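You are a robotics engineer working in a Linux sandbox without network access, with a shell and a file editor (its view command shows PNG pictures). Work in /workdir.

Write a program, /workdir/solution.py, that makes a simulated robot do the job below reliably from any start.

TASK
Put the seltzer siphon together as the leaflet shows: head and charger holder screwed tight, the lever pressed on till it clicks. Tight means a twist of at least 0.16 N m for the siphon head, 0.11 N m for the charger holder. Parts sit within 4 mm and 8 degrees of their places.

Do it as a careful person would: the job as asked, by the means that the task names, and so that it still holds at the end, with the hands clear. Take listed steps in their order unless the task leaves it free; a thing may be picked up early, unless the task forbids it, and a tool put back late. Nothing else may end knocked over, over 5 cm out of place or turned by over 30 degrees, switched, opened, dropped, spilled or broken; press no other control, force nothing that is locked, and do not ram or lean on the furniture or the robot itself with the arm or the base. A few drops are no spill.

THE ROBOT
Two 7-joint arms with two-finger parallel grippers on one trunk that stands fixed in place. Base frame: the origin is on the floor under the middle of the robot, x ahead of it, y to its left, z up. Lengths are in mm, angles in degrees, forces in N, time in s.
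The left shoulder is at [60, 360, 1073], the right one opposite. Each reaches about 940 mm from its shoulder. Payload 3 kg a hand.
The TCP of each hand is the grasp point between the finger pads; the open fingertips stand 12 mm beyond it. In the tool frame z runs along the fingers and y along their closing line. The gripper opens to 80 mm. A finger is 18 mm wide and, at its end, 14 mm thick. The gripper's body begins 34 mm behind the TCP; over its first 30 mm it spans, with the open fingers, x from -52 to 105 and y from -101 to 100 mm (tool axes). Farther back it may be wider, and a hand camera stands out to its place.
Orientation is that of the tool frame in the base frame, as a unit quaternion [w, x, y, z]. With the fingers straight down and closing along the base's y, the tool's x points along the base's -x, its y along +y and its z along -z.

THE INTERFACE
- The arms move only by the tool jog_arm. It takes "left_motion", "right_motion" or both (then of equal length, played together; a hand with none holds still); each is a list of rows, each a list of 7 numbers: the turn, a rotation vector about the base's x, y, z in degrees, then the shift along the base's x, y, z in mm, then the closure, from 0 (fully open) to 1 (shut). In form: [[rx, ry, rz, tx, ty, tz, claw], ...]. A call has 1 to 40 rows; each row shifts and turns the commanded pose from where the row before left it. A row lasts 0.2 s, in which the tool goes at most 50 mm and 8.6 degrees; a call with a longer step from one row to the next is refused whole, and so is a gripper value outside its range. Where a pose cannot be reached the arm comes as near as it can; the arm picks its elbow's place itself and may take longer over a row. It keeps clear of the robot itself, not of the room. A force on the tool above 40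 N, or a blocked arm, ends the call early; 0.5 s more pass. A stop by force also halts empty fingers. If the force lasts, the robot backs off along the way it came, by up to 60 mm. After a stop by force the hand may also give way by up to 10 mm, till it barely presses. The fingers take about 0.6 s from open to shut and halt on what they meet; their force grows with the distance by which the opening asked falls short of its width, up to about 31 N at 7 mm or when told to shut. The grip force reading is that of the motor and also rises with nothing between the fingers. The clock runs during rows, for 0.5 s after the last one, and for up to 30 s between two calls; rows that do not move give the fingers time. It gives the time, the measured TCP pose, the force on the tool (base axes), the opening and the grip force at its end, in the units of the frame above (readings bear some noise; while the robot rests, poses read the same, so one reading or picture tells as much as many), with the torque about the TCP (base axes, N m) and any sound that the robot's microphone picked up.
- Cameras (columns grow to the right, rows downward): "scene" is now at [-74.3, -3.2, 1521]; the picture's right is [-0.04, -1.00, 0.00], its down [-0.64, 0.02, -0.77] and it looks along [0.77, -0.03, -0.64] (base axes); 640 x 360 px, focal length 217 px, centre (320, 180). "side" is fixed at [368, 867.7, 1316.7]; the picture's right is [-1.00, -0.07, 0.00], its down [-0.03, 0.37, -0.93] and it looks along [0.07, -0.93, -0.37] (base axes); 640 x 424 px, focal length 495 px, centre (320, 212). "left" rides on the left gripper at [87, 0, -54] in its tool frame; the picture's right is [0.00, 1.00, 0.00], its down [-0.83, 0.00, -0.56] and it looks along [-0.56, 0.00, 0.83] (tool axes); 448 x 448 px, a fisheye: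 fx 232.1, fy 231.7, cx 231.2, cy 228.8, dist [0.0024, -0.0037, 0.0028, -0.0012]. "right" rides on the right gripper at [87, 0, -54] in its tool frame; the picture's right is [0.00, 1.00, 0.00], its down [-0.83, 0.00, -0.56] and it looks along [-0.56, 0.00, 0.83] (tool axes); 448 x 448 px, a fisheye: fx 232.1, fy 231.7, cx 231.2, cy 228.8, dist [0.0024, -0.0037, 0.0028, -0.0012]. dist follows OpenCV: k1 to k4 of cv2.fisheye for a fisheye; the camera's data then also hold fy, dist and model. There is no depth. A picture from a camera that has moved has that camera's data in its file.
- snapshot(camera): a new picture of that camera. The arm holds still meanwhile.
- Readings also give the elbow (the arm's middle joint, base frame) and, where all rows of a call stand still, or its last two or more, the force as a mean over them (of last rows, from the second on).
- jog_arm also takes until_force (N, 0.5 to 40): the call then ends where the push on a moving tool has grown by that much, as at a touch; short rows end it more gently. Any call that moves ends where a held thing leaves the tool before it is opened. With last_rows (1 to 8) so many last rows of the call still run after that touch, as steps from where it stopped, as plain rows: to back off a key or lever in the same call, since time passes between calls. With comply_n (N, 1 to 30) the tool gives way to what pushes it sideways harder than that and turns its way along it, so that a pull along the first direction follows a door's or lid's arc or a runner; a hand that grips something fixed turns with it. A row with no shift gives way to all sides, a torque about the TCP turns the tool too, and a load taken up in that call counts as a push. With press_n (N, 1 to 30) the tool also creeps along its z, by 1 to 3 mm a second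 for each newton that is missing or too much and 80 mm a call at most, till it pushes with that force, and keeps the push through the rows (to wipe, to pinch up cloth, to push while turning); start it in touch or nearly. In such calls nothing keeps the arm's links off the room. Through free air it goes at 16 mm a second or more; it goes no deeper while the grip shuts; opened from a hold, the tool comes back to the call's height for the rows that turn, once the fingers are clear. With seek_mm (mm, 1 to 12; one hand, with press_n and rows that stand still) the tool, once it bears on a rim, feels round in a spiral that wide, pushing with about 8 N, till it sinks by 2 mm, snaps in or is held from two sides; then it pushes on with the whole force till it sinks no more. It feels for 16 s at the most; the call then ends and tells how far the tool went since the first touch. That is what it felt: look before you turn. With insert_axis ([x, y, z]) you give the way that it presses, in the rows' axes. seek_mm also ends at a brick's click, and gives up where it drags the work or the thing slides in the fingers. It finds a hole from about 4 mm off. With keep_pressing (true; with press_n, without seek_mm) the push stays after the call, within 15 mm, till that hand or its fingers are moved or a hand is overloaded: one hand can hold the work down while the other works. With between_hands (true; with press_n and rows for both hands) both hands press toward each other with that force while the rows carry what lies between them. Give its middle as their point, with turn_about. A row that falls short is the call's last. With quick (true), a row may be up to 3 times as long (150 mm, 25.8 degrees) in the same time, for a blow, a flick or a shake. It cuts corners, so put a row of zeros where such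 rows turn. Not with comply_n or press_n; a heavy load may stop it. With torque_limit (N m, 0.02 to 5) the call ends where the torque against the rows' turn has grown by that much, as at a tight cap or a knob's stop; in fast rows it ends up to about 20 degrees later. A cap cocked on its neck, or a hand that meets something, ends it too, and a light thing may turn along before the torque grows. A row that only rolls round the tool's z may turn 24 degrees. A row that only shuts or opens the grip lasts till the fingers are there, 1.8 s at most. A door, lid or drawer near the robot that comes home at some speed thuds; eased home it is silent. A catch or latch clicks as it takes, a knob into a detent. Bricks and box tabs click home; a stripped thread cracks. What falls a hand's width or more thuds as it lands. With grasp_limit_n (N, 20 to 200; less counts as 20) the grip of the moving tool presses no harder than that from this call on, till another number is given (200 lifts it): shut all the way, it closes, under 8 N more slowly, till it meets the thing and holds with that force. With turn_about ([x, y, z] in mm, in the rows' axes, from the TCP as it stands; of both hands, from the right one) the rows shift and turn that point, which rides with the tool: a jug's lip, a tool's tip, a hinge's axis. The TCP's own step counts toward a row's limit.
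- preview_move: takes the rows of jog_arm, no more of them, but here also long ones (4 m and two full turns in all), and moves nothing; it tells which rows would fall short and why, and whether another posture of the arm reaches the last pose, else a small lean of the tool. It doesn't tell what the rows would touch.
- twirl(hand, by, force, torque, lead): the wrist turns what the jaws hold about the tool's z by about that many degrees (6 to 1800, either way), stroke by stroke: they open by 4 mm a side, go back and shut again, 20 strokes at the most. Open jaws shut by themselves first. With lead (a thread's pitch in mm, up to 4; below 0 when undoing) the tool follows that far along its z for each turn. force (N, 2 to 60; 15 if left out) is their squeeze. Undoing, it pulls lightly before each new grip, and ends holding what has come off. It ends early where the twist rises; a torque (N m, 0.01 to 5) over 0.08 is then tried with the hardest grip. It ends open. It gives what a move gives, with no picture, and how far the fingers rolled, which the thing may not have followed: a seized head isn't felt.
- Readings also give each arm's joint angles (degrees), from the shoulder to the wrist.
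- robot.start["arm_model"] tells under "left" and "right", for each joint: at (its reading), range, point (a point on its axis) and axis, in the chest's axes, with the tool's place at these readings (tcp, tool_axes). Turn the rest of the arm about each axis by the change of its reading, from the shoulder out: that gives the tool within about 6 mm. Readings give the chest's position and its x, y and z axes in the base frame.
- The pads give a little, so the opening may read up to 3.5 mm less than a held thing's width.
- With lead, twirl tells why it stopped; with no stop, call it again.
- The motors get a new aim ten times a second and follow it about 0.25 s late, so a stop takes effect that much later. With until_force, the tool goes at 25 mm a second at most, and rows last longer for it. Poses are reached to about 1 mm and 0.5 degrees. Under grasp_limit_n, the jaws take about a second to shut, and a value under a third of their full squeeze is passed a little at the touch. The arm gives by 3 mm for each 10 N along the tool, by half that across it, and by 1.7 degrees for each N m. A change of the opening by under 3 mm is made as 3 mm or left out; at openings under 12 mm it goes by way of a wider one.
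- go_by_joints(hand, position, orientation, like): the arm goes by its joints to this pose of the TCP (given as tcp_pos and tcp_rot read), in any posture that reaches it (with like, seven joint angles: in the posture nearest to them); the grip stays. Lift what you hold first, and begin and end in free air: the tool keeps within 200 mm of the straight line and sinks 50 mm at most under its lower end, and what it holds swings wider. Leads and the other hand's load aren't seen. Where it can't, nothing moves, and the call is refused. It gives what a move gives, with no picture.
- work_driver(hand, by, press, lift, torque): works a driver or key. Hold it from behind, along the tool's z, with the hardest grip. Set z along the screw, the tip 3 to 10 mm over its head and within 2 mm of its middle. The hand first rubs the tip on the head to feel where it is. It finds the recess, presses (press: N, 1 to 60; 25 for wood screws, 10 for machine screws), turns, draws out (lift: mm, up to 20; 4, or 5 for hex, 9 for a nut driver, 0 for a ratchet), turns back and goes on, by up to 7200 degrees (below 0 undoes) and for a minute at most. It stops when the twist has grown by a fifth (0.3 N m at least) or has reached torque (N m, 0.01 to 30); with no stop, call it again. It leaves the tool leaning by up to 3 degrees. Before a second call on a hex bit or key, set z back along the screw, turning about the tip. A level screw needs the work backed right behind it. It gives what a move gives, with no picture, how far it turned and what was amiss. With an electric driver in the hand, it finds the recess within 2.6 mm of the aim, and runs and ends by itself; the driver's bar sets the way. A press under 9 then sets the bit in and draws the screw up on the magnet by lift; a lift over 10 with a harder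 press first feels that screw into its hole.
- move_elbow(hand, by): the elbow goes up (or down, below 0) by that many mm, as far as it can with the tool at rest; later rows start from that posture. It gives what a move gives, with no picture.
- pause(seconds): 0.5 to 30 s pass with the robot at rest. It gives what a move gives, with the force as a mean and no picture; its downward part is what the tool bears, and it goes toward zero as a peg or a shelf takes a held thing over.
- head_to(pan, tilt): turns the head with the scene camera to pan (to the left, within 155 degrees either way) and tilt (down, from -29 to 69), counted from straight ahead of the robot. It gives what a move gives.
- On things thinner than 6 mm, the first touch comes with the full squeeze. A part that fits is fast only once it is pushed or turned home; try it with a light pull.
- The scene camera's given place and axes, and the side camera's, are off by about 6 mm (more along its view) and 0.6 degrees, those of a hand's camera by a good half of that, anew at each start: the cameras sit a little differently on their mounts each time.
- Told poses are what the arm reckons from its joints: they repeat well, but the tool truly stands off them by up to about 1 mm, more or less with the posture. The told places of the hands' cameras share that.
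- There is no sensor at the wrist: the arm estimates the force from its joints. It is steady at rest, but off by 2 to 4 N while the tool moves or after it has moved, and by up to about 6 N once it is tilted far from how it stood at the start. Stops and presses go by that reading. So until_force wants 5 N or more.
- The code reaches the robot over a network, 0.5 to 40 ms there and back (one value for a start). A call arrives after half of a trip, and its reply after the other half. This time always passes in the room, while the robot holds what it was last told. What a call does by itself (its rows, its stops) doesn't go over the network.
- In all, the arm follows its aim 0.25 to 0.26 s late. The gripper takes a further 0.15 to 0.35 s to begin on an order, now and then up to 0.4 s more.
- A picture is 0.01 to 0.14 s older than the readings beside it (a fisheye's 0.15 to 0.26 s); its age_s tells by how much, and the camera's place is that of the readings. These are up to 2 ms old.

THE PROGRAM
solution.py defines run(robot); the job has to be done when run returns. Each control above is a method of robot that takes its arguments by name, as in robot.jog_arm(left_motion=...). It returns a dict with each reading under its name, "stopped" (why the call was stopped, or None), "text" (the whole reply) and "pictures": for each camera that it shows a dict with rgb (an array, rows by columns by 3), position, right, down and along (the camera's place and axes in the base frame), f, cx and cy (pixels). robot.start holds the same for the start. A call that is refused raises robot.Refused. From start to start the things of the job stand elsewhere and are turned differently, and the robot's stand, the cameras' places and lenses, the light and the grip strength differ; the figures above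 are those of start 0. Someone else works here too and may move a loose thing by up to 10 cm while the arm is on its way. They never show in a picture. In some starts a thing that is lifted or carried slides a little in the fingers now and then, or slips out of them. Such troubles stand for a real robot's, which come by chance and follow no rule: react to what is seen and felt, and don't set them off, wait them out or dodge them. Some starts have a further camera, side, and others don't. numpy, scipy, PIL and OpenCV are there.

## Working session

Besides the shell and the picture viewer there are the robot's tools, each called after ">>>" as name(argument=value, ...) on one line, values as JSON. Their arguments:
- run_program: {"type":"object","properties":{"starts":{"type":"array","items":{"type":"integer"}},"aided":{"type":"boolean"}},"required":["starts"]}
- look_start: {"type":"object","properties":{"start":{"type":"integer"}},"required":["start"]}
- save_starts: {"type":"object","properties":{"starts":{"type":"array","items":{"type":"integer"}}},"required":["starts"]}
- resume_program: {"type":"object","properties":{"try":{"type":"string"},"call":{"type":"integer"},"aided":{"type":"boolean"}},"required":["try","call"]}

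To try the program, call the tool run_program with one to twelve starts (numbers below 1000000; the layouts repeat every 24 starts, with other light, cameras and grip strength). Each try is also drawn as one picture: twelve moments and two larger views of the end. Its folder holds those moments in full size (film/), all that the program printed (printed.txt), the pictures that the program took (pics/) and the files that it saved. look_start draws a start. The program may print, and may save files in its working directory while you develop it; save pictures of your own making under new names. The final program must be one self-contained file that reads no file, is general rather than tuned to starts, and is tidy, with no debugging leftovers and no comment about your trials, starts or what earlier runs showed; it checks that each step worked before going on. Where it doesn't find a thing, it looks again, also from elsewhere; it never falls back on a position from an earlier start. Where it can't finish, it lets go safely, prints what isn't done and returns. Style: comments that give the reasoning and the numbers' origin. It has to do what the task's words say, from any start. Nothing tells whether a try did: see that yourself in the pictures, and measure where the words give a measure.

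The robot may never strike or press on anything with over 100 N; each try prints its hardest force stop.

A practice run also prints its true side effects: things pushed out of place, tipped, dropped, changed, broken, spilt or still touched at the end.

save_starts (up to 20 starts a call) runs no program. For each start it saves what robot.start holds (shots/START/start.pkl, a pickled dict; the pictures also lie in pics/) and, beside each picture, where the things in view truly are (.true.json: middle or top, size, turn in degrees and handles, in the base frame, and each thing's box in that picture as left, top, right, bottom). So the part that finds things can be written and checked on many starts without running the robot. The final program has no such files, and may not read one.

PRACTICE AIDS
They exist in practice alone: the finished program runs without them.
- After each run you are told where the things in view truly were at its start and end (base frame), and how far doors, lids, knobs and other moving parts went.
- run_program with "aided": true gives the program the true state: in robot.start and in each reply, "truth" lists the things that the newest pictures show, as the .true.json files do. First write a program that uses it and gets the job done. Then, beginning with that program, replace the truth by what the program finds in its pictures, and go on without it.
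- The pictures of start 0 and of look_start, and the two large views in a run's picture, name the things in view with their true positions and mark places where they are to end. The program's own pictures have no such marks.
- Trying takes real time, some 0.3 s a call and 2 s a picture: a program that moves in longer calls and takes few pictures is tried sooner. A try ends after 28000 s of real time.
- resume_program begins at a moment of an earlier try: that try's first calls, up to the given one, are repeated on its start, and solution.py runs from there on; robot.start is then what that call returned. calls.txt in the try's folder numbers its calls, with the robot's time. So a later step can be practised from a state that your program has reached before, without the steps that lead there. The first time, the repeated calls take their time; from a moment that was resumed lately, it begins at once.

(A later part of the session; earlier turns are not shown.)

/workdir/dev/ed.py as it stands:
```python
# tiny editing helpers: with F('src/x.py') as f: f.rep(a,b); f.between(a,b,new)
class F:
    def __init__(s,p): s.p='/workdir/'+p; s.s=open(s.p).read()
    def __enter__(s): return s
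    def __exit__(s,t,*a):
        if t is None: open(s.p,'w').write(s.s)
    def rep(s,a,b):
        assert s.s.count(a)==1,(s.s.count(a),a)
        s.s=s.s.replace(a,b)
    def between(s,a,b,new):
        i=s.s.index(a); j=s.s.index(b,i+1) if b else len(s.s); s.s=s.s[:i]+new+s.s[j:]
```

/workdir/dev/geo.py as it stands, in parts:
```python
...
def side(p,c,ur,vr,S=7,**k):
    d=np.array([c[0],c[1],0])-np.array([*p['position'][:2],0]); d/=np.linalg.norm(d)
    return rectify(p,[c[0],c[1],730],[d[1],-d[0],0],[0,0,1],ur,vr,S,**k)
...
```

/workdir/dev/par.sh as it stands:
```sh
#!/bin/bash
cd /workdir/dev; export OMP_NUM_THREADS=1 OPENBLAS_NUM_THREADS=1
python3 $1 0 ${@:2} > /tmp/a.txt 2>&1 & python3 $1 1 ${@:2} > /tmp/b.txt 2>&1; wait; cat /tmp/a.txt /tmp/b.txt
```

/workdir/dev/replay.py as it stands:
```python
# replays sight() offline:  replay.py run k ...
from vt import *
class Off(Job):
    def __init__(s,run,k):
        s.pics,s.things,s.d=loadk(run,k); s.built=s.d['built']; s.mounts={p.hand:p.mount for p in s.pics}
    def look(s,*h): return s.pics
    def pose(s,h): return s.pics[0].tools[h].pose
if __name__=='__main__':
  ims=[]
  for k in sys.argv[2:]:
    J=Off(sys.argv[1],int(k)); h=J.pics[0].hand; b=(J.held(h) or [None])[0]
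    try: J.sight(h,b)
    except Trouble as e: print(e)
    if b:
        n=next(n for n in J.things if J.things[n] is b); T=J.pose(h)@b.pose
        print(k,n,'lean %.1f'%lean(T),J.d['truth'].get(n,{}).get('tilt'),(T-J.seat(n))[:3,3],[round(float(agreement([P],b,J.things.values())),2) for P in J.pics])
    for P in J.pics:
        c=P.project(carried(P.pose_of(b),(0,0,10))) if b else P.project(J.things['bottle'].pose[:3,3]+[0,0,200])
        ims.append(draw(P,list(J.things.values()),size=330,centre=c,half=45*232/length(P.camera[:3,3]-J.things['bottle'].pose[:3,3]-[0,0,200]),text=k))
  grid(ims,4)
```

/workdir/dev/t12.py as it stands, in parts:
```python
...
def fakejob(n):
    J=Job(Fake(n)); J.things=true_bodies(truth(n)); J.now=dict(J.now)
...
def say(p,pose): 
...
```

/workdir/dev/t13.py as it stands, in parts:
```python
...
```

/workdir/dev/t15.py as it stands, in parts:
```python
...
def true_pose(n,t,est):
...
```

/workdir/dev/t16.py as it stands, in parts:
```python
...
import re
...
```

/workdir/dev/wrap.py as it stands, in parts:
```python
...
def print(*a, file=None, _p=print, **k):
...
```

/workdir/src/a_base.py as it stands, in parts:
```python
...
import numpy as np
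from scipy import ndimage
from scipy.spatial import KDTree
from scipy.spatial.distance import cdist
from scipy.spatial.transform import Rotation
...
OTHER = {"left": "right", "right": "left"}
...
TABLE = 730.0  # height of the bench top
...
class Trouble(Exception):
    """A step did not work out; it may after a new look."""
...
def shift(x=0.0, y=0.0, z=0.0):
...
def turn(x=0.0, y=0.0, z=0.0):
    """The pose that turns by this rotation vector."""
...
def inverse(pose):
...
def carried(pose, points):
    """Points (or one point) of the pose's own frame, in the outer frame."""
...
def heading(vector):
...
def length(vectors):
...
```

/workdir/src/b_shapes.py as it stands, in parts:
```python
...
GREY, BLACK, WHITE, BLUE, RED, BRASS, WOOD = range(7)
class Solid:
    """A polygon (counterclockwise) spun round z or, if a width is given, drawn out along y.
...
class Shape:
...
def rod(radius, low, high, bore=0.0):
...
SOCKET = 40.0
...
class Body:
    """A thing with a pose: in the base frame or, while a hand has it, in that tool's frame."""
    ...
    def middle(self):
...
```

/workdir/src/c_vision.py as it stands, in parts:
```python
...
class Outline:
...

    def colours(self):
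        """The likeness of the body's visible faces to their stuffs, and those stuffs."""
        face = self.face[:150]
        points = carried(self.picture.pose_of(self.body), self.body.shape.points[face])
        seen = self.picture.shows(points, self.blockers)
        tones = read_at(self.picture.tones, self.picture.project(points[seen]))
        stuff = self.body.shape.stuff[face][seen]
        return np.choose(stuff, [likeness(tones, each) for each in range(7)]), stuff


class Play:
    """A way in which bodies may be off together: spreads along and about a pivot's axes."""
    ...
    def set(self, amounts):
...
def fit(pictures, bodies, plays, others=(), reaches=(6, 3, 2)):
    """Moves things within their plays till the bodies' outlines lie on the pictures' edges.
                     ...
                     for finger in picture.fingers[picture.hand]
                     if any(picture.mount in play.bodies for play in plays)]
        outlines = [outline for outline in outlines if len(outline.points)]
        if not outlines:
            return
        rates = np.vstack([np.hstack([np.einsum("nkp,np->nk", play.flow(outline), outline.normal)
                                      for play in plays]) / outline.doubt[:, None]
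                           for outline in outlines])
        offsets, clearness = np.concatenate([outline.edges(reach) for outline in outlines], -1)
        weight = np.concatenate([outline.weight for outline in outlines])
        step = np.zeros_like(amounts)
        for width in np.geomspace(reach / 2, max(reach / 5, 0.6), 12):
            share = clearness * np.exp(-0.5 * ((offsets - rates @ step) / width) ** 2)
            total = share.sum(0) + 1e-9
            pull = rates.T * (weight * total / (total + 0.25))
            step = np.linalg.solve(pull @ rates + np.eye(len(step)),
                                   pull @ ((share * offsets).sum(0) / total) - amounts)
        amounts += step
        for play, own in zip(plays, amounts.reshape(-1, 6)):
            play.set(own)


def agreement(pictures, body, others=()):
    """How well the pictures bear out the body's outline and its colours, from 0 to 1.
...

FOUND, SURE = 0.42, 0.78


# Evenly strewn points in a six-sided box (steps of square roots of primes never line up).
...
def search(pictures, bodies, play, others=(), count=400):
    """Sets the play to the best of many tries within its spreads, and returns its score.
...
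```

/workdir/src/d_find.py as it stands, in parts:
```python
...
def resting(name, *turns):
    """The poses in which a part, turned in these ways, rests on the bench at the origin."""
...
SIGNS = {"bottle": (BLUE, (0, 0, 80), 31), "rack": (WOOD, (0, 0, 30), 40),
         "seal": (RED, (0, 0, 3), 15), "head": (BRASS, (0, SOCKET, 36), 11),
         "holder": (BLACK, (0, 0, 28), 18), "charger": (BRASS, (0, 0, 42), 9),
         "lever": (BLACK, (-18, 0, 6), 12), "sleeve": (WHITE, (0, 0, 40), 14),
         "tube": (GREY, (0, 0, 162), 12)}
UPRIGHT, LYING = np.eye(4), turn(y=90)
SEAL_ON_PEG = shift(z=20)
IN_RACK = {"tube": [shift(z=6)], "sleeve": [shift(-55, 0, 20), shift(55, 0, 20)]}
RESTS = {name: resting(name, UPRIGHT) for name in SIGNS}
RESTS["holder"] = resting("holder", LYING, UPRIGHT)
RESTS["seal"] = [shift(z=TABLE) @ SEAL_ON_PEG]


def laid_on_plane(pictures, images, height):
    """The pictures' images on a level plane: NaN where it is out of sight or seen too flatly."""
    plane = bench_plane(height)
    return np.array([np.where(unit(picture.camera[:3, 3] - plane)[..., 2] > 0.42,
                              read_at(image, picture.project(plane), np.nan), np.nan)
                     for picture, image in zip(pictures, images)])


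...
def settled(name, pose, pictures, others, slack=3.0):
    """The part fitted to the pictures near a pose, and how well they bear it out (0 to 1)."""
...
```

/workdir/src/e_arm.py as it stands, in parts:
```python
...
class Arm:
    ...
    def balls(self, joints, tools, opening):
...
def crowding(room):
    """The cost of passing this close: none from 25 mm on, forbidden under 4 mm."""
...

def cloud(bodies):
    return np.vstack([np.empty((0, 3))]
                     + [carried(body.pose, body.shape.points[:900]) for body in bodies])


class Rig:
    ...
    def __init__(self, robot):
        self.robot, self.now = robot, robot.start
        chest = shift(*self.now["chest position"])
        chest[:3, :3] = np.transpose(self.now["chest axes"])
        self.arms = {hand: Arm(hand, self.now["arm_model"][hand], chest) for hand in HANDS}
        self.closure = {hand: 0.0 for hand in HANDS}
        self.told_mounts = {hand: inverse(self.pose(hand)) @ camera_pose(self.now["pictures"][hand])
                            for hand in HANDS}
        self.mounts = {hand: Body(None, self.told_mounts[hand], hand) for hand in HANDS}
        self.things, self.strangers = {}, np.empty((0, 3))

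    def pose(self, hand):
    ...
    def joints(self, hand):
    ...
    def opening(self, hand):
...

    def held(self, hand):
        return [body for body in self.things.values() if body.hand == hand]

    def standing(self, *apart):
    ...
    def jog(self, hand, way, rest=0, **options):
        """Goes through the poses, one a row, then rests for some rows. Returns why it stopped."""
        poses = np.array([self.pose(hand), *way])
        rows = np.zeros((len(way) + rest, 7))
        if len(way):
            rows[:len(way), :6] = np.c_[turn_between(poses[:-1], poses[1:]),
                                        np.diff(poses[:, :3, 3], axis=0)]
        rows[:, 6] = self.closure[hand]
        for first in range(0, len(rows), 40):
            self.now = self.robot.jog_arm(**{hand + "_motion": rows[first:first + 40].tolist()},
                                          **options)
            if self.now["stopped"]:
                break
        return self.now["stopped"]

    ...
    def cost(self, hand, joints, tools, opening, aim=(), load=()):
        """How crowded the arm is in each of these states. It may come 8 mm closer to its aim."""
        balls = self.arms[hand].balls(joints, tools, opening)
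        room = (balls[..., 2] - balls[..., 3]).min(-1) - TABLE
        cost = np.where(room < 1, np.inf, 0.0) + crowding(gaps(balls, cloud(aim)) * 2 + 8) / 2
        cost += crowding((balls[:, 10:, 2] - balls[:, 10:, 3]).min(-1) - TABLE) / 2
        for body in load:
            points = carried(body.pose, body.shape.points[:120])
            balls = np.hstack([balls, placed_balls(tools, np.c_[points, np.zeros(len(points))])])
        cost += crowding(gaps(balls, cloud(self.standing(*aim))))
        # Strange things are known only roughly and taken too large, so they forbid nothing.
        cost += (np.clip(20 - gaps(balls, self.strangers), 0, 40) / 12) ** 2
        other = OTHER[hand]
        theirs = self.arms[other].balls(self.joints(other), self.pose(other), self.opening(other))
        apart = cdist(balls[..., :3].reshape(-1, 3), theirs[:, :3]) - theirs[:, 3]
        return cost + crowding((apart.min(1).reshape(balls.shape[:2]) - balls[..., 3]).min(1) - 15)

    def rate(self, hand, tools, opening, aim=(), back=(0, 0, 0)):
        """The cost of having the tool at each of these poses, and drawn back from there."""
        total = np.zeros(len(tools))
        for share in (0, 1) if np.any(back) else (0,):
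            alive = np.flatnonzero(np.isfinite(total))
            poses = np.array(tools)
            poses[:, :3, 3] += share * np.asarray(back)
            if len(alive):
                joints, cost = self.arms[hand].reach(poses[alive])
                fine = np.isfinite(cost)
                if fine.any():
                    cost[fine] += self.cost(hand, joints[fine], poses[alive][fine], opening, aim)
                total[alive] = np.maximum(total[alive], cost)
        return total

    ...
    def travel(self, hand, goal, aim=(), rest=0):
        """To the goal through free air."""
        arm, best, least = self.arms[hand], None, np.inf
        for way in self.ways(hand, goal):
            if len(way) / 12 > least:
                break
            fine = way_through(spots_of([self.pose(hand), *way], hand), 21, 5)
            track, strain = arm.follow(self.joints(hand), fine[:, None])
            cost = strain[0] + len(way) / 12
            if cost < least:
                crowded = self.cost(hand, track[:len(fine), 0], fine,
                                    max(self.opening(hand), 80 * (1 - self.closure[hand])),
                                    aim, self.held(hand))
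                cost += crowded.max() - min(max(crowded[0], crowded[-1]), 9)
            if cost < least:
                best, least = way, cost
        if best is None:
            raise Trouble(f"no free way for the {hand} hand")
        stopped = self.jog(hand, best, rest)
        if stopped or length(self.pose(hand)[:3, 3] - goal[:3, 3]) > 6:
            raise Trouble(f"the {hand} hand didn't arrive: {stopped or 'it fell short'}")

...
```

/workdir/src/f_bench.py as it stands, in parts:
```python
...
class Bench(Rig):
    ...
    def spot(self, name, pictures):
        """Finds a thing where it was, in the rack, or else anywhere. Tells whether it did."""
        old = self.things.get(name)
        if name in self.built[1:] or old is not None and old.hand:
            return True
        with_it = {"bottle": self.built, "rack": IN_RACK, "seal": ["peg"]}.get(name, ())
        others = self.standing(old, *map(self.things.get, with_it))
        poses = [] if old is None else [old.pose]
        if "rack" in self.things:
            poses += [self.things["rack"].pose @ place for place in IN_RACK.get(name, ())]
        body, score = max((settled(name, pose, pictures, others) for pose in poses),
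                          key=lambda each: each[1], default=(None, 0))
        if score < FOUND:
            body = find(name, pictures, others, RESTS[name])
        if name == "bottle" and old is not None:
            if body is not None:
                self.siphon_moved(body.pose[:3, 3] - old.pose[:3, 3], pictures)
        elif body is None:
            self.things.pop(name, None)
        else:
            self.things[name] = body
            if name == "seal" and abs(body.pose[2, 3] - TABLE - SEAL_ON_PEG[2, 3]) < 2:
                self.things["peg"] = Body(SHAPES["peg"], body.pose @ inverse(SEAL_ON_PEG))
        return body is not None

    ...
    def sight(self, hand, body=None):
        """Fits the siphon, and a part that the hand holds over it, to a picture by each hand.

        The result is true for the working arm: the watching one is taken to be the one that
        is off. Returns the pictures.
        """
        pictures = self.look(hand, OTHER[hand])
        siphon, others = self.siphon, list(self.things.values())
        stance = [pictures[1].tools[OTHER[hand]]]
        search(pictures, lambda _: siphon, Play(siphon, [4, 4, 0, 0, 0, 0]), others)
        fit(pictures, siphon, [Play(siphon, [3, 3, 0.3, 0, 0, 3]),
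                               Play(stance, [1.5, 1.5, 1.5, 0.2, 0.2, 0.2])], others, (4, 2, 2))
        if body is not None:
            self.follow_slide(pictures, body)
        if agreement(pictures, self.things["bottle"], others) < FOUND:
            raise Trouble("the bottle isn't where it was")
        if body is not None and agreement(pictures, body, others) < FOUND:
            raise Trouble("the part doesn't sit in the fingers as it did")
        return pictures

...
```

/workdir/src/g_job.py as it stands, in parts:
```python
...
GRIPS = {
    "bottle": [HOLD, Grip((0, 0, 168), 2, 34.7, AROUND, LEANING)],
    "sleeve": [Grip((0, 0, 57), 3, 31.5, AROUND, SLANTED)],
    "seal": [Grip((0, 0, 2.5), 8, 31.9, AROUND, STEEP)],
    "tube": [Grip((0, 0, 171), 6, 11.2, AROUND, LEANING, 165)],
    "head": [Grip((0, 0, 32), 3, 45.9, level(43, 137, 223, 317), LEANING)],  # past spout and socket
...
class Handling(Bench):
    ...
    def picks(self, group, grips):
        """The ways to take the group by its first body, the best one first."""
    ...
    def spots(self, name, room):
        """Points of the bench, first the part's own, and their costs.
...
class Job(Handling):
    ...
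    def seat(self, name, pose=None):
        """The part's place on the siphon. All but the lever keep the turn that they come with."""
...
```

```bash
cd /workdir/dev && python3 t16.py
```

```text
right  60 180  51  13(30,11) erarm158    | -2   3(39,9)             | -0  11(40,0)             |-25  -4(11,0)             | 52  13(10,11) erarm159    
right  60  90   1  29(31,0)             |  2  41(39,0)             | 24  53(40,0)             |  4  41(40,0)             |  1  29(11,0)             
right  60 270  -2  44(31,9)             | 15  44(39,9)             | 15  51(40,9)             |-10  41(11,0)             | -2  44(11,9)             
right  60   0  15  78(31,0)             | 31  81(39,9)             | 35  85(40,0)             | 28  75(11,0)             | 15  78(11,0)             
right  80 180  74   6(30,11) erarm181    | 24  17(39,11) erarm123    |  2  20(39,9)             |-13   3(40,9)             | 74   6(10,11) erarm181    
right  80  90  -5  27(31,0)             |-11  43(39,1)             | 23  55(39,9)             | 11  43(40,1)             | -5  27(11,0)             
right  80 270  -2  40(31,9)             |  7  40(39,9)             | 31  67(40,9)             | -5  40(40,9)             | -2  40(11,9)             
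right  80   0  11  72(31,0)             | 31  80(39,9)             | 39  97(39,9)             | 31  80(40,9)             | 11  72(11,0)             
right 100 180 -22  -2(31,0) erarm*      | 66  16(30,11) erarm176    |  0   5(39,9)             |  0   6(40,11)             |-22  -2(11,0) erarm*      
right 100  90   5  38(31,0)             | -4  37(39,1)             |  7  42(39,11)             | 21  37(40,1)             |  5  38(11,0)             
right 100 270  -7  46(31,9)             |  2  45(39,9)             | 17  56(39,9)             | 12  45(40,9)             | -7  46(11,9)             
right 100   0  23  77(31,0)             | 19  83(39,11)             | 32  83(39,9)             | 34  83(40,11)             | 23  77(11,0)             
right 120 180 -19   6(31,1) erarm*      | 94   9(30,13) erarm204    |-18  -6(39,11)             |  3   4(40,11)             |-19  -6(40,11) erarm*      
right 120  90   8  36(31,1)             | -5  25(39,2)             | -9  21(39,11)             | 26  25(40,2)             |  8  21(40,11)             
right 120 270  -9  57(31,0)             | -5  44(39,11)             |  9  44(39,9)             | 26  44(40,11)             | -9  44(40,9)             
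right 120   0  30  79(31,1)             | 10  76(31,9)             | 30  65(39,11)             | 40  77(40,13)             | 30  65(40,11)             
left  60 180  36  14(10,8) erarm138    | -2  10(40,0)             |  1   9(39,0)             |-24  -3(31,0)             | 36  14(30,8) erarm138    
left  60  90  -2  40(11,8)             | 14  44(40,8)             | 15  47(39,0)             |-10  36(31,0)             | -2  40(31,8)             
left  60 270   0  26(11,0)             |  3  38(40,0)             | 25  56(39,0)             |  5  38(39,0)             |  0  26(31,0)             
left  60   0  16  72(11,0)             | 31  81(40,0)             | 36  84(39,0)             | 28  76(31,0)             | 16  72(31,0)             
left  80 180  57  17(10,8) erarm161    | 24  19(10,8) erarm123    |  2  19(40,8)             |-13   4(39,8)             | 57  17(30,8) erarm161    
left  80  90  -1  40(11,8)             |  7  40(40,8)             | 31  68(39,8)             | -5  40(39,8)             | -1  40(31,8)             
left  80 270  -5  26(11,0)             |-10  42(40,0)             | 24  56(40,8)             | 10  42(39,0)             | -5  26(31,0)             
left  80   0  11  71(11,0)             | 31  80(40,8)             | 40  97(40,8)             | 30  80(39,8)             | 11  71(31,0)             
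left 100 180  47  12(10,10) erarm155    | 59  24(10,8) erarm169    |  0   6(40,8)             | -0   8(39,8)             | 46  12(30,10) erarm154    
left 100  90  -8  45(11,8)             |  1  44(40,8)             | 17  60(40,8)             | 11  44(39,8)             | -8  45(31,8)             
left 100 270   4  38(11,0)             | -4  43(11,8)             |  7  41(40,8)             | 21  55(39,0)             |  4  38(31,0)             
left 100   0  23  78(11,0)             | 18  84(11,8)             | 32  83(40,8)             | 33  85(39,8)             | 23  78(31,0)             
left 120 180 -19  14(10,0)             | 68  21(10,10) erarm175    |-19   0(40,8)             |  3  18(39,10)             |-19   0(39,8)             
left 120  90  -9  60(11,8)             | -5  53(11,8)             |  8  52(40,8)             | 27  58(39,8)             | -9  52(39,8)             
left 120 270   8  53(11,1)             | -5  33(10,0)             | -9  38(40,10)             | 27  59(39,1)             |  8  38(39,10)             
left 120   0  29  94(10,0)             | 10  77(11,8)             | 30  78(40,8)             | 40  97(39,10)             | 29  78(39,8)             
```

```bash
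cd /workdir && ls -la src runs | tail -22 && cd dev && python3 - <<'E'
from ed import F
with F('src/b_shapes.py') as f:
    f.between('SHAPES = {','    "rack": Shape','''SHAPES = {
    "bottle": Shape(
        Solid(BLUE, [(0, 0), (31, 0), (31, 122.5), (29.7, 131.5), (27, 139.5), (17, 155.5),
                     (0, 155.5)]),
        Solid(GREY, rod(17, 155.5, 177.7, 14.3))),
    "sleeve": Shape(
        Solid(GREY, [(8.4, 0), (12.75, 0), (12.75, 55), (16.5, 55), (16.5, 59), (8.4, 59)])),
    "seal": Shape(Solid(RED, rod(16, 0, 5, 5.5))),
    "tube": Shape(
        Solid(GREY, [(0, 0), (4, 0), (4, 159.5), (13.6, 159.5), (13.6, 162), (5.9, 162),
                     (5.9, 177.6), (0, 177.6)])),
    "head": Shape(
        Solid(BLACK, rod(24, 1.3, 13.6, 18)),
        Solid(GREY, [(0, 13.6), (23.3, 13.6), (23, 37), (20.3, 46.5), (14, 53.6), (0, 53.6)]),
        Solid(BRASS, rod(3.4, 53.6, 63.5)),
        Solid(BRASS, [(0, 17.3), (11.9, 17.3), (11.9, 49.2), (10, 49.2), (10, 22), (0, 22)],
              shift(y=SOCKET)),
        Solid(GREY, rod(4.1, 20, 47), shift(z=37) @ turn(y=90)),
        Solid(GREY, rod(4.3, 0, 23.5), shift(46, 0, 37) @ turn(y=146))),
    "lever": Shape(
        Solid(BLACK, [(0, 0), (9.2, 0), (9.2, 14), (7.4, 17), (0, 17)]),
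        Solid(BLACK, [(-51.8, 0), (-7, 0), (-7, 9.8), (-51.8, 9.8)], width=12)),
    "charger": Shape(
        Solid(BRASS, [(0, 0), (4.25, 0), (4.25, 8), (8.8, 17.5), (8.8, 57), (7, 61.5), (4, 64.2),
                      (0, 65)])),
    "holder": Shape(
        Solid(BLACK, [(13.4, 0), (15.6, 0), (15.6, 49), (11, 57), (0, 57), (0, 52), (13.4, 47)])),
''')
E
./par.sh t15.py 026_start1 026_start12 | awk '{l=$0; gsub(/.*dr,dz \[|\]/,"",l); split(l,a," "); if (a[1]*a[1]+a[2]*a[2]>0.2) print}'
```

```text
drwxr-xr-x  4 agent agent 4096 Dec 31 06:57 023_start60
drwxr-xr-x  4 agent agent 4096 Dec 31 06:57 023_start65
drwxr-xr-x  4 agent agent 4096 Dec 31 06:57 023_start67
drwxr-xr-x  4 agent agent 4096 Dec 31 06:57 023_start69
drwxr-xr-x  4 agent agent 4096 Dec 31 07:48 024_start12
drwxr-xr-x  4 agent agent 4096 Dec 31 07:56 025_start12
drwxr-xr-x  4 agent agent 4096 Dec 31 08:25 026_start1
drwxr-xr-x  4 agent agent 4096 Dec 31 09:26 026_start12
drwxr-xr-x  4 agent agent 4096 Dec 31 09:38 027_start12
drwxr-xr-x  4 agent agent 4096 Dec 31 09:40 028_start12

src:
total 100
drwxr-xr-x 2 agent agent  4096 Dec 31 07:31 .
drwxr-xr-x 8 agent agent  4096 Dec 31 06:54 ..
-rw-r--r-- 1 agent agent  2589 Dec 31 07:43 a_base.py
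-rw-r--r-- 1 agent agent  8513 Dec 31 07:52 b_shapes.py
-rw-r--r-- 1 agent agent 14461 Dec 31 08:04 c_vision.py
-rw-r--r-- 1 agent agent  7708 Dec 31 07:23 d_find.py
-rw-r--r-- 1 agent agent 14935 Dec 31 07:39 e_arm.py
-rw-r--r-- 1 agent agent  8777 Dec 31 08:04 f_bench.py
-rw-r--r-- 1 agent agent 23740 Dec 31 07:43 g_job.py
('bottle', 0, 17.0, 155.5) n 3064 hit 0.96 border 0.5 dr,dz [0.23 0.52]
('bottle', 0, 27.0, 139.5) n 612 hit 0.93 border 1.0 dr,dz [0.18 0.88]
('bottle', 0, 27.3, 138.5) n 157 hit 0.97 border 1.0 dr,dz [0.43 0.15]
('bottle', 1, 14.3, 177.7) n 345 hit 0.98 border 0.0 dr,dz [ 0.08 -0.52]
('bottle', 1, 17.0, 155.5) n 3064 hit 0.96 border 0.5 dr,dz [0.23 0.52]
('seal', 0, 5.5, 0.0) n 145 hit 0.92 border 0.0 dr,dz [0.18 0.43]
('tube', 0, 13.6, 162.0) n 586 hit 0.94 border 0.4 dr,dz [ 0.34 -0.36]
('head', 0, 24.0, 13.6) n 4465 hit 0.93 border 0.2 dr,dz [-0.03  1.15]
('head', 1, 20.3, 46.5) n 1394 hit 0.90 border 1.0 dr,dz [ 0.26 -0.81]
('head', 1, 23.2, -1) n 649 hit 0.92 border 1.0 dr,dz [0.47 0.01]
('head', 1, 23.3, -1) n 617 hit 0.95 border 1.0 dr,dz [0.54 0.1 ]
('head', 1, 23.3, 13.6) n 3496 hit 0.95 border 1.0 dr,dz [0.34 1.  ]
('head', 3, 11.9, 49.2) n 3434 hit 0.97 border 0.5 dr,dz [-0.4  -0.23]
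('head', 5, 4.3, 23.5) n 1152 hit 0.96 border 0.8 dr,dz [0.09 0.75]
('lever', 0, 9.2, 0.0) n 1320 hit 0.92 border 1.0 dr,dz [-0.33 -0.92]
('lever', 0, 9.2, 14.0) n 949 hit 0.87 border 1.0 dr,dz [-0.03 -0.47]
('lever', 1, -51.8, -1) n 603 hit 0.90 border 0.1 dr,dz [0.45 0.05]
```

```bash
cd /workdir/dev && python3 - <<'E'
from ed import F
with F('src/b_shapes.py') as f:
    f.rep('rod(24, 1.3, 13.6, 18)','rod(24, 1.3, 15, 18)')
    f.rep('[(0, 13.6), (23.3, 13.6), (23, 37), (20.3, 46.5), (14, 53.6), (0, 53.6)]','[(0, 15), (23.8, 15), (23, 37), (20.5, 45.8), (14, 53.6), (0, 53.6)]')
    f.rep('(27, 139.5), (17, 155.5),\n                     (0, 155.5)]','(27.2, 140), (17, 156), (0, 156)]')
    f.rep('rod(17, 155.5, 177.7, 14.3)','rod(17, 156, 177.6, 14.3)')
with F('src/a_base.py') as f:
    f.rep('from scipy import ndimage\n','from scipy import ndimage\nfrom scipy.linalg import block_diag\n')
with F('src/c_vision.py') as f:
    f.rep('''    def colours(self):''','''    def quirks(self):
        """How the outline may be off as a whole, in doubts: swollen, scaled and shifted.

        Without these, a part's size in a close picture would overrule the view from the side.
        """
        scaled = ((self.pixels - self.pixels.mean(0)) * self.normal).sum(1) / self.doubt
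        return np.c_[self.border, scaled, self.normal] * QUIRKS

    def colours(self):''')
    f.rep('''        offsets, clearness = np.concatenate(''','''        rates = np.hstack([rates, block_diag(*(outline.quirks() for outline in outlines))])
        offsets, clearness = np.concatenate(''')
    f.rep('''        step = np.zeros_like(amounts)
''','''        step = np.zeros(rates.shape[1])
        spent = np.r_[amounts, step[len(amounts):]]
''')
    f.rep(''' / total) - amounts)
        amounts += step
''',''' / total) - spent)
        amounts += step[:len(amounts)]
''')
    f.rep('FOUND, SURE = 0.42, 0.78\n','FOUND, SURE = 0.42, 0.78\nQUIRKS = np.array([0.4, 0.015, 0.2, 0.2])\n')
E
cat > t17.py <<'E'
# accuracy of confirm and inspect, replayed from near the truth
from t15 import *
from replay import Off
import vt
def cases(runs):
  for run in runs:
    for l in open('/workdir/runs/%s/log.txt'%run):
        w=l.split()
        if w[2] in('confirm','sight'): k=int(w[3][1:])
        if w[2]=='confirm': yield run,k,'confirm',w[5]
        if w[2]=='inspect': yield run,k,'inspect',w[3]
def truly(J):
    for n,b in J.things.items():
        t=J.d['truth'].get(n)
        if t and not b.hand: b.pose=true_pose(n,t,b.pose)
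if __name__=='__main__':
 for Q in ([(0,0,0,0),(.4,0,0,0)],[(.4,.015,.2,.2),(.5,.03,.4,.4)])[int(sys.argv[1])]:
  vt.QUIRKS[:]=Q; rng=np.random.default_rng(0); acc=collections.defaultdict(list)
  for run,k,kind,n in cases(sys.argv[2:]):
    J=Off(run,k); truly(J)
    if n not in J.d['truth']: continue
    b=J.things[n]; T=b.pose.copy(); pt=GRIPS[n][0].point
    if kind=='confirm':
        b,sc=settled(n,shift(*rng.normal(0,1.2,2))@T,J.pics,J.standing(b))
    else:
        others=J.standing(); pics=J.sight(J.pics[0].hand); b.pose=shift(*rng.normal(0,1,3))@T
        search(pics, lambda _: [b], Play([b], [2, 2, 4, 0, 0, 0]), others)
        fit(pics, [b], [Play([b], [2, 2, 2, 1, 1, 3], shift(*carried(b.pose, pt)))], others, (3, 2)); sc=agreement(pics,b,others)
    acc[kind,n].append([*(carried(b.pose,pt)-carried(T,pt)),sc])
  print(Q)
  for key in sorted(acc):
    a=np.array(acc[key]); print('  %s %-7s n%3d'%(*key,len(a)),'xy rms %.1f max %.1f'%(np.sqrt((a[:,:2]**2).sum(1).mean()),length(a[:,:2]).max()),'z %.1f..%.1f'%(a[:,2].min(),a[:,2].max()),'score min %.2f mean %.2f'%(a[:,3].min(),a[:,3].mean()))
E
./par.sh t17.py 026_start1 026_start12
```

```text
(0, 0, 0, 0)
  confirm bottle  n 13 xy rms 1.8 max 2.7 z 0.0..0.0 score min 0.46 mean 0.69
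  confirm charger n  8 xy rms 1.3 max 1.8 z 0.0..0.0 score min 0.69 mean 0.88
  confirm head    n 22 xy rms 2.0 max 2.7 z 0.0..0.0 score min 0.74 mean 0.82
  confirm holder  n 28 xy rms 1.6 max 3.1 z 0.0..0.0 score min 0.69 mean 0.81
  confirm lever   n  6 xy rms 1.9 max 3.6 z 0.0..0.0 score min 0.55 mean 0.76
  confirm seal    n  8 xy rms 1.4 max 2.3 z 0.0..0.0 score min 0.94 mean 0.97
  confirm sleeve  n  4 xy rms 0.8 max 1.0 z 0.0..0.0 score min 0.78 mean 0.83
  confirm tube    n  6 xy rms 1.1 max 1.4 z 0.0..0.0 score min 0.65 mean 0.81
  inspect charger n  4 xy rms 1.9 max 2.4 z -1.7..-1.2 score min 0.79 mean 0.83
  inspect head    n  2 xy rms 0.6 max 0.8 z -0.0..0.3 score min 0.79 mean 0.82
  inspect holder  n  4 xy rms 1.6 max 2.3 z -1.3..0.0 score min 0.61 mean 0.73
  inspect lever   n  2 xy rms 1.5 max 1.8 z -1.3..-1.0 score min 0.71 mean 0.77
  inspect seal    n  4 xy rms 0.8 max 1.3 z -1.1..-0.5 score min 0.92 mean 0.93
  inspect sleeve  n  2 xy rms 1.5 max 1.5 z -1.7..-1.3 score min 0.83 mean 0.83
  inspect tube    n  3 xy rms 1.1 max 1.8 z -1.7..-0.5 score min 0.71 mean 0.76
(0.4, 0, 0, 0)
  confirm bottle  n 13 xy rms 2.3 max 3.8 z 0.0..0.0 score min 0.46 mean 0.67
  confirm charger n  8 xy rms 1.3 max 1.8 z 0.0..0.0 score min 0.71 mean 0.89
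  confirm head    n 22 xy rms 2.0 max 2.7 z 0.0..0.0 score min 0.73 mean 0.82
  confirm holder  n 28 xy rms 1.6 max 3.3 z 0.0..0.0 score min 0.68 mean 0.81
  confirm lever   n  6 xy rms 2.0 max 3.8 z 0.0..0.0 score min 0.55 mean 0.76
  confirm seal    n  8 xy rms 1.4 max 2.3 z 0.0..0.0 score min 0.94 mean 0.97
  confirm sleeve  n  4 xy rms 0.9 max 1.0 z 0.0..0.0 score min 0.79 mean 0.84
  confirm tube    n  6 xy rms 1.1 max 1.4 z 0.0..0.0 score min 0.63 mean 0.81
  inspect charger n  4 xy rms 2.0 max 2.6 z -1.8..-1.0 score min 0.80 mean 0.84
  inspect head    n  2 xy rms 0.8 max 0.9 z 0.1..0.2 score min 0.81 mean 0.83
  inspect holder  n  4 xy rms 2.0 max 3.0 z -1.1..0.2 score min 0.61 mean 0.71
  inspect lever   n  2 xy rms 1.5 max 1.8 z -1.1..-0.9 score min 0.67 mean 0.73
  inspect seal    n  4 xy rms 0.8 max 1.3 z -1.1..-0.5 score min 0.91 mean 0.93
  inspect sleeve  n  2 xy rms 1.6 max 1.6 z -1.9..-1.4 score min 0.82 mean 0.82
  inspect tube    n  3 xy rms 1.0 max 1.6 z -2.0..-1.7 score min 0.69 mean 0.71
(0.4, 0.015, 0.2, 0.2)
  confirm bottle  n 13 xy rms 2.3 max 4.1 z 0.0..0.0 score min 0.46 mean 0.65
  confirm charger n  8 xy rms 1.3 max 1.8 z 0.0..0.0 score min 0.71 mean 0.89
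  confirm head    n 22 xy rms 2.0 max 2.8 z 0.0..0.0 score min 0.74 mean 0.82
  confirm holder  n 28 xy rms 1.6 max 3.3 z 0.0..0.0 score min 0.68 mean 0.81
  confirm lever   n  6 xy rms 2.0 max 3.9 z 0.0..0.0 score min 0.56 mean 0.76
  confirm seal    n  8 xy rms 1.4 max 2.3 z 0.0..0.0 score min 0.94 mean 0.97
  confirm sleeve  n  4 xy rms 0.9 max 1.0 z 0.0..0.0 score min 0.79 mean 0.84
  confirm tube    n  6 xy rms 1.2 max 1.5 z 0.0..0.0 score min 0.63 mean 0.81
  inspect charger n  4 xy rms 2.0 max 2.5 z -1.7..-0.6 score min 0.78 mean 0.83
  inspect head    n  2 xy rms 0.7 max 0.9 z -0.1..-0.0 score min 0.81 mean 0.83
  inspect holder  n  4 xy rms 1.9 max 2.9 z -1.0..-0.0 score min 0.61 mean 0.71
  inspect lever   n  2 xy rms 1.6 max 1.8 z -1.0..-0.9 score min 0.65 mean 0.71
  inspect seal    n  4 xy rms 0.6 max 0.8 z -3.1..-0.8 score min 0.86 mean 0.92
  inspect sleeve  n  2 xy rms 1.0 max 1.4 z -1.4..-0.6 score min 0.76 mean 0.79
  inspect tube    n  3 xy rms 1.0 max 1.6 z -2.0..-1.7 score min 0.67 mean 0.70
(0.5, 0.03, 0.4, 0.4)
  confirm bottle  n 13 xy rms 2.0 max 3.1 z 0.0..0.0 score min 0.46 mean 0.66
  confirm charger n  8 xy rms 1.3 max 1.8 z 0.0..0.0 score min 0.71 mean 0.88
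  confirm head    n 22 xy rms 2.0 max 2.8 z 0.0..0.0 score min 0.74 mean 0.82
  confirm holder  n 28 xy rms 1.6 max 3.3 z 0.0..0.0 score min 0.68 mean 0.81
  confirm lever   n  6 xy rms 2.1 max 3.9 z 0.0..0.0 score min 0.56 mean 0.76
  confirm seal    n  8 xy rms 1.4 max 2.3 z 0.0..0.0 score min 0.94 mean 0.97
  confirm sleeve  n  4 xy rms 0.9 max 1.0 z 0.0..0.0 score min 0.79 mean 0.84
  confirm tube    n  6 xy rms 1.2 max 1.6 z 0.0..0.0 score min 0.63 mean 0.81
  inspect charger n  4 xy rms 1.8 max 2.5 z -1.6..-0.5 score min 0.79 mean 0.83
  inspect head    n  2 xy rms 0.7 max 0.8 z -0.1..-0.0 score min 0.80 mean 0.83
  inspect holder  n  4 xy rms 1.9 max 2.7 z -1.2..-0.2 score min 0.61 mean 0.70
  inspect lever   n  2 xy rms 1.8 max 2.1 z -1.1..-1.0 score min 0.64 mean 0.71
  inspect seal    n  4 xy rms 0.7 max 1.0 z -2.9..-0.8 score min 0.79 mean 0.86
  inspect sleeve  n  2 xy rms 0.6 max 0.9 z -0.6..-0.4 score min 0.75 mean 0.79
  inspect tube    n  3 xy rms 0.9 max 1.4 z -1.9..-1.6 score min 0.68 mean 0.72
```

```bash
cd /workdir/dev && python3 - <<'E'
from ed import F
with F('src/a_base.py') as f:
    f.rep('from scipy.linalg import block_diag\n','')
with F('src/c_vision.py') as f:
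    f.between('    def quirks(self):','    def colours(self):','')
    f.rep('''        rates = np.hstack([rates, block_diag(*(outline.quirks() for outline in outlines))])
''','')
    f.rep('''        step = np.zeros(rates.shape[1])
        spent = np.r_[amounts, step[len(amounts):]]
''','''        step = np.zeros_like(amounts)
''')
    f.rep(''' / total) - spent)
        amounts += step[:len(amounts)]
''',''' / total) - amounts)
        amounts += step
''')
    f.rep('QUIRKS = np.array([0.4, 0.015, 0.2, 0.2])\n','')
E
python3 - <<'E'
from t13 import *
for n in range(24):
    J=fakejob(n); print(n,*('%s(%d,%d%s)'%(k[:3],*b.middle[:2],',%d'%heading(b.pose[:3,2 if k=='holder' else 0]) if k in('holder','lever','rack') else '') for k,b in J.things.items() if k not in('peg','tube')))
J=fakejob(7); J.things['bottle'].pose=shift(620,-100,730)
for k in ('sleeve','seal','tube','head','lever','charger'): J.things[k].pose=J.seat(k); J.built.append(k)
b=J.things['holder']
for g in GRIPS['holder']: print([say(p,b.pose) for p in J.picks([b],[g])])
pts,c=J.spots('holder',170); print(pts[1+c[1:].argsort()[:5]],np.sort(c[1:])[:5])
E
```

```text
0 bot(806,-127) sle(830,164) sea(718,-38) cha(701,162) hea(845,-272) lev(707,-306,-167) hol(841,-32,176) rac(831,109,-88)
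1 bot(680,179) sle(824,193) sea(607,28) cha(782,-88) hea(727,-273) lev(875,-193,-82) hol(776,-378,-56) rac(832,139,-81)
2 bot(597,-19) sle(845,64) sea(726,55) cha(676,-172) hea(723,-83) lev(817,-145,74) hol(788,-219,162) rac(835,9,-102)
3 bot(609,140) sle(815,179) sea(632,-2) cha(880,-133) hea(718,-52) lev(751,-197,179) hol(747,-332,-111) rac(796,127,-112)
4 bot(752,-95) sle(854,127) sea(646,36) cha(580,-49) hea(778,-313) lev(600,-269,10) hol(600,-120,-49) rac(839,74,-106)
5 bot(765,-4) sle(766,212) sea(662,47) cha(823,-91) hea(650,-90) lev(687,146,-61) hol(764,-146,-75) rac(788,162,-67)
6 bot(805,-63) sle(813,152) sea(736,56) cha(671,-74) hea(776,-307) lev(654,5,177) hol(695,-141,-9) rac(810,97,-94)
7 bot(720,-72) sle(799,183) sea(644,92) cha(620,12) hea(735,-220) lev(726,-394,42) hol(851,-247,51) rac(833,139,-52)
8 bot(649,-303) sle(768,68) sea(682,49) cha(828,151) hea(796,-275) lev(685,-159,66) hol(775,-113,12) rac(789,17,-67)
9 bot(613,20) sle(884,193) sea(685,71) cha(735,-68) hea(765,-148) lev(681,-39,75) hol(645,-169,-37) rac(875,139,-100)
10 bot(792,-172) sle(897,142) sea(670,16) cha(806,-94) hea(759,-407) lev(746,-70,-109) hol(654,-268,-66) rac(899,87,-87)
11 bot(773,-188) sle(771,63) sea(631,-161) cha(830,-270) hea(707,-463) lev(629,-330,-164) hol(725,-305,148) rac(774,8,-87)
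12 bot(633,-67) sle(844,221) sea(765,150) cha(612,60) hea(747,-119) lev(648,-197,-134) hol(793,-255,88) rac(864,170,-69)
13 bot(807,-131) sle(772,200) sea(596,-9) cha(707,149) hea(641,-221) lev(775,-18,143) hol(770,-231,134) rac(773,145,-89)
14 bot(621,118) sle(797,295) sea(778,106) cha(815,7) hea(798,-132) lev(643,-53,97) hol(678,36,-29) rac(811,241,-76)
15 bot(609,29) sle(829,265) sea(688,117) cha(741,-27) hea(665,-333) lev(625,-125,175) hol(827,40,137) rac(810,213,-110)
16 bot(781,-70) sle(796,212) sea(678,146) cha(581,73) hea(659,-34) lev(648,-269,-58) hol(875,-103,-174) rac(807,158,-79)
17 bot(721,-7) sle(825,-32) sea(672,-161) cha(806,62) hea(799,-602) lev(766,-170,-83) hol(752,-265,-102) rac(828,-87,-87)
18 bot(658,66) sle(812,189) sea(739,145) cha(775,16) hea(696,-264) lev(729,-132,-171) hol(808,-61,70) rac(822,135,-80)
19 bot(766,-73) sle(825,164) sea(683,36) cha(756,0) hea(783,-221) lev(586,-20,-65) hol(877,-223,-104) rac(821,109,-95)
20 bot(655,142) sle(811,208) sea(652,-35) cha(737,-158) hea(808,-129) lev(746,-367,-90) hol(840,-377,-142) rac(812,153,-89)
21 bot(742,-104) sle(766,318) sea(692,141) cha(628,-56) hea(654,37) lev(822,54,28) hol(798,-213,145) rac(766,262,-90)
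22 bot(636,-178) sle(861,116) sea(724,14) cha(813,-176) hea(750,-264) lev(729,-87,55) hol(623,-50,98) rac(853,61,-100)
23 bot(801,-175) sle(787,162) sea(655,59) cha(737,-61) hea(768,-310) lev(625,-23,-20) hol(803,-73,-130) rac(800,108,-77)
['r0/12', 'r1/24']
['r0/12', 'r1/24']
['r0/12', 'r0/12', 'r1/24', 'r1/35', 'r3/24']
[[620. 180. 730.]
 [620. 200. 730.]
 [760.   0. 730.]
 [620. 160. 730.]
 [740.  20. 730.]] [17.18 17.32 17.5  17.95 18.42]
```

```bash
cd /workdir/dev && cp -r ../src /workdir/dev/src_026 && python3 - <<'E'
from ed import F
with F('src/c_vision.py') as f:
    f.rep('''FOUND, SURE = 0.42, 0.78

''','''# Agreements: parts get 0.5 to 0.95, shadows and other things up to about 0.4, bare bench 0.2.
STILL_THERE, FOUND, SURE = 0.33, 0.42, 0.78
''')
with F('src/d_find.py') as f:
    f.between('RESTS = {name','\n\ndef laid_on_plane','''RESTS = {name: resting(name, UPRIGHT) for name in SIGNS}
RESTS["holder"] = resting("holder", LYING, UPRIGHT)
RESTS["seal"] = [shift(z=TABLE) @ SEAL_ON_PEG]
''')
with F('src/e_arm.py') as f:
    f.rep('''        self.things, self.strangers = {}, np.empty((0, 3))
''','''        self.things, self.strangers, self.heard = {}, np.empty((0, 3)), ""
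''')
    f.rep('''            if self.now["stopped"]:
                break
''','''            self.heard += str(self.now.get("heard") or "")
            if self.now["stopped"]:
                break
''')
    f.rep('''        if stopped or length(self.pose(hand)[:3, 3] - goal[:3, 3]) > 6:
''','''        if stopped or self.short_of(hand, goal) > 6:
''')
    f.rep('''    def held(self, hand):''','''    def short_of(self, hand, goal):
        return length((self.pose(hand) - goal)[:3, 3])

    def held(self, hand):''')
    f.between('''        other = OTHER[hand]
        theirs =''','''    def rate(''','''        other = OTHER[hand]
        return cost + jostling(balls, self.arms[other].balls(self.joints(other), self.pose(other),
                                                             self.opening(other)))

''')
    f.rep('''def cloud(bodies):''','''def jostling(balls, theirs):
    """The cost of each set of balls[n, :] beside those of the other arm.

    The robot itself won't let its thick links come within 25 mm of the other arm.
    """
    def radii(some):
        return np.where(some[..., 3] > 41, some[..., 3] + 22, some[..., 3] + 2)

    apart = cdist(balls[..., :3].reshape(-1, 3), theirs[:, :3]) - radii(theirs)
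    return crowding((apart.min(1).reshape(balls.shape[:2]) - radii(balls)).min(1))


def cloud(bodies):''')
with F('src/f_bench.py') as f:
    f.rep('''        if score < FOUND:
            raise Trouble(f"the {name} isn't where it was")''','''        if score < STILL_THERE:
            raise Trouble(f"the {name} isn't where it was")''')
    f.between('''        stance = [pictures[1]''',None,'''        watcher = Play([pictures[1].tools[OTHER[hand]]], [1.5, 1.5, 1.5, 0.2, 0.2, 0.2])
        search(pictures, lambda _: siphon, Play(siphon, [4, 4, 0, 0, 0, 0]), others)
        fit(pictures, siphon, [Play(siphon, [3, 3, 0, 0, 0, 3]), watcher], others, (4, 2, 2))
        if agreement(pictures, self.things["bottle"], others) < FOUND:
            raise Trouble("the bottle isn't where it was")
        if body is not None and self.follow_slide(pictures, body) < STILL_THERE:
            raise Trouble("the part can't be made out in the fingers")
        return pictures

    def follow_slide(self, pictures, body):
        """Fits a part in the hand to the pictures, and returns their agreement.

        Between the pads a part can slide and swing, but not shift from one to the other.
        """
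        others, best, most = self.standing(), body.pose, 0.0
        pivot = turn(y=math.degrees(math.atan2(body.pose[0, 2], body.pose[2, 2])))
        for slack, swing in ((0, 0), (1, 0), (1, 9), (1, -9), (1, 20), (1, -20)):
            trial = Body(body.shape, turn(y=swing) @ body.pose, body.hand)
            search(pictures, lambda _, trial=trial: [trial],
                   Play([trial], slack * np.array([5, 0, 9, 0, 5, 0]), pivot), others, 1 + 1500 * slack)
            fit(pictures, [trial], [Play([trial], [2, 0.3, 2, 0.3, 1.5, 2], pivot)], others, (4, 2, 2))
            score = agreement(pictures, trial, others) - 0.05 * slack  # mostly it hasn't slid
            if score > most:
                best, most = trial.pose, score
            if slack and most > SURE:
                break
        body.pose = best
        return most
''')
E
cat > t18.py <<'E'
# follow_slide from wrong priors
from t17 import *
run=sys.argv[2:][int(sys.argv[1])]; rng=np.random.default_rng(1); acc=collections.defaultdict(list); t0=time.time(); N=0
for l in open('/workdir/runs/%s/log.txt'%run):
    w=l.split()
    if w[2]=='sight' and 'slid' in l:
        k=int(w[3][1:]); J=Off(run,k); h=J.pics[0].hand; b=J.held(h)[0]; n=next(n for n in J.things if J.things[n] is b)
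        for m in J.built[1:]:
            if m in J.things and m!='head': J.things[m].pose=J.seat(m)
        Play(J.siphon,[0,0,1,0,0,0]).set(TABLE-J.things['bottle'].pose[2,3])
        P=J.sight(h); s0=J.follow_slide(P,b); ref=b.pose
        for _ in range(4):
            d=rng.uniform(-1,1,3)*(4,8,15); pv=turn(y=math.degrees(math.atan2(ref[0,2],ref[2,2])))
            b.pose=pv@shift(d[0],0,d[1])@turn(y=d[2])@inverse(pv)@ref; s=J.follow_slide(P,b); e=(J.pose(h)@b.pose-J.pose(h)@ref)[:3,3]; N+=1
            acc[n].append((length(e[:2]),abs(e[2]),s0))
            if length(e[:2])>1.3 or abs(e[2])>2.5: print(k,n,d,e,'%.2f %.2f'%(s0,s))
for n,a in acc.items(): a=np.array(a); print(n,len(a),'median',np.median(a,0),'min score %.2f'%a[:,2].min())
print((time.time()-t0)/N)
E
./par.sh t18.py 026_start1 026_start12
```

```text
19 seal [-1.78 -5.43 14.1 ] [-1.21 -1.06  0.87] 0.93 0.87
19 seal [ 2.21  1.81 12.52] [-1.13 -1.    0.84] 0.93 0.87
20 seal [-3.5   2.26 10.58] [-1.03 -0.9   0.68] 0.92 0.87
25 tube [ 1.76  5.37 -6.54] [ 0.35 -0.13  2.69] 0.76 0.73
26 tube [ 3.16 -1.24  2.69] [-0.4   0.09 -2.54] 0.78 0.77
27 tube [ 2.65 -7.    9.76] [-0.6   0.23 -2.84] 0.81 0.72
39 tube [-3.15  2.13 -3.59] [ 0.47 -0.1   7.59] 0.66 0.64
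39 tube [ 1.8   2.46 -2.06] [ 0.27 -0.    6.72] 0.66 0.64
39 tube [2.94 2.11 9.31] [-0.24  0.2   5.59] 0.66 0.64
72 holder [-1.7   4.52 -7.46] [-2.63  1.17  0.07] 0.58 0.58
74 holder [-3.63 -5.2  -9.25] [-19.66   7.96  -1.15] 0.48 0.41
75 holder [ 0.8  -3.83 -7.07] [ 7.66 -3.29  0.93] 0.47 0.43
75 holder [-1.69 -6.44  7.23] [14.23 -5.76  1.74] 0.47 0.45
75 holder [  1.21   1.7  -13.98] [0.23 0.28 4.92] 0.47 0.43
77 holder [ 3.71  4.05 -4.86] [-3.57  1.36  0.15] 0.46 0.43
77 holder [-2.94 -1.81 -4.82] [-1.98  0.59 -2.59] 0.46 0.49
sleeve 8 median [0.1  0.07 0.82] min score 0.81
seal 8 median [0.66 0.32 0.92] min score 0.92
tube 24 median [0.24 0.78 0.77] min score 0.66
head 12 median [0.07 0.03 0.79] min score 0.77
lever 8 median [0.22 0.07 0.71] min score 0.71
charger 8 median [0.51 0.21 0.84] min score 0.80
holder 24 median [0.43 0.13 0.47] min score 0.46
0.3737158749414527
16 seal [-1.78 -5.43 14.1 ] [-1.26  1.14  1.07] 0.95 0.85
16 seal [ 2.21  1.81 12.52] [-1.02  0.91  0.84] 0.95 0.88
42 seal [-3.8   2.78 12.57] [-1.19  0.9   0.97] 0.87 0.82
42 seal [-2.04  4.3  -8.65] [ 1.37 -1.08 -1.31] 0.87 0.87
44 seal [-1.27  0.7  -9.11] [ 1.19 -0.9  -1.02] 0.93 0.89
45 seal [ 3.97 -4.11 -7.29] [ 1.17 -0.87 -1.02] 0.92 0.91
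sleeve 8 median [0.23 0.02 0.83] min score 0.82
seal 32 median [0.43 0.24 0.93] min score 0.87
tube 16 median [0.04 0.06 0.86] min score 0.84
head 12 median [0.13 0.05 0.79] min score 0.75
lever 28 median [0.16 0.07 0.78] min score 0.75
charger 28 median [0.35 0.13 0.89] min score 0.85
holder 60 median [0.19 0.04 0.77] min score 0.66
0.247066556111626
```

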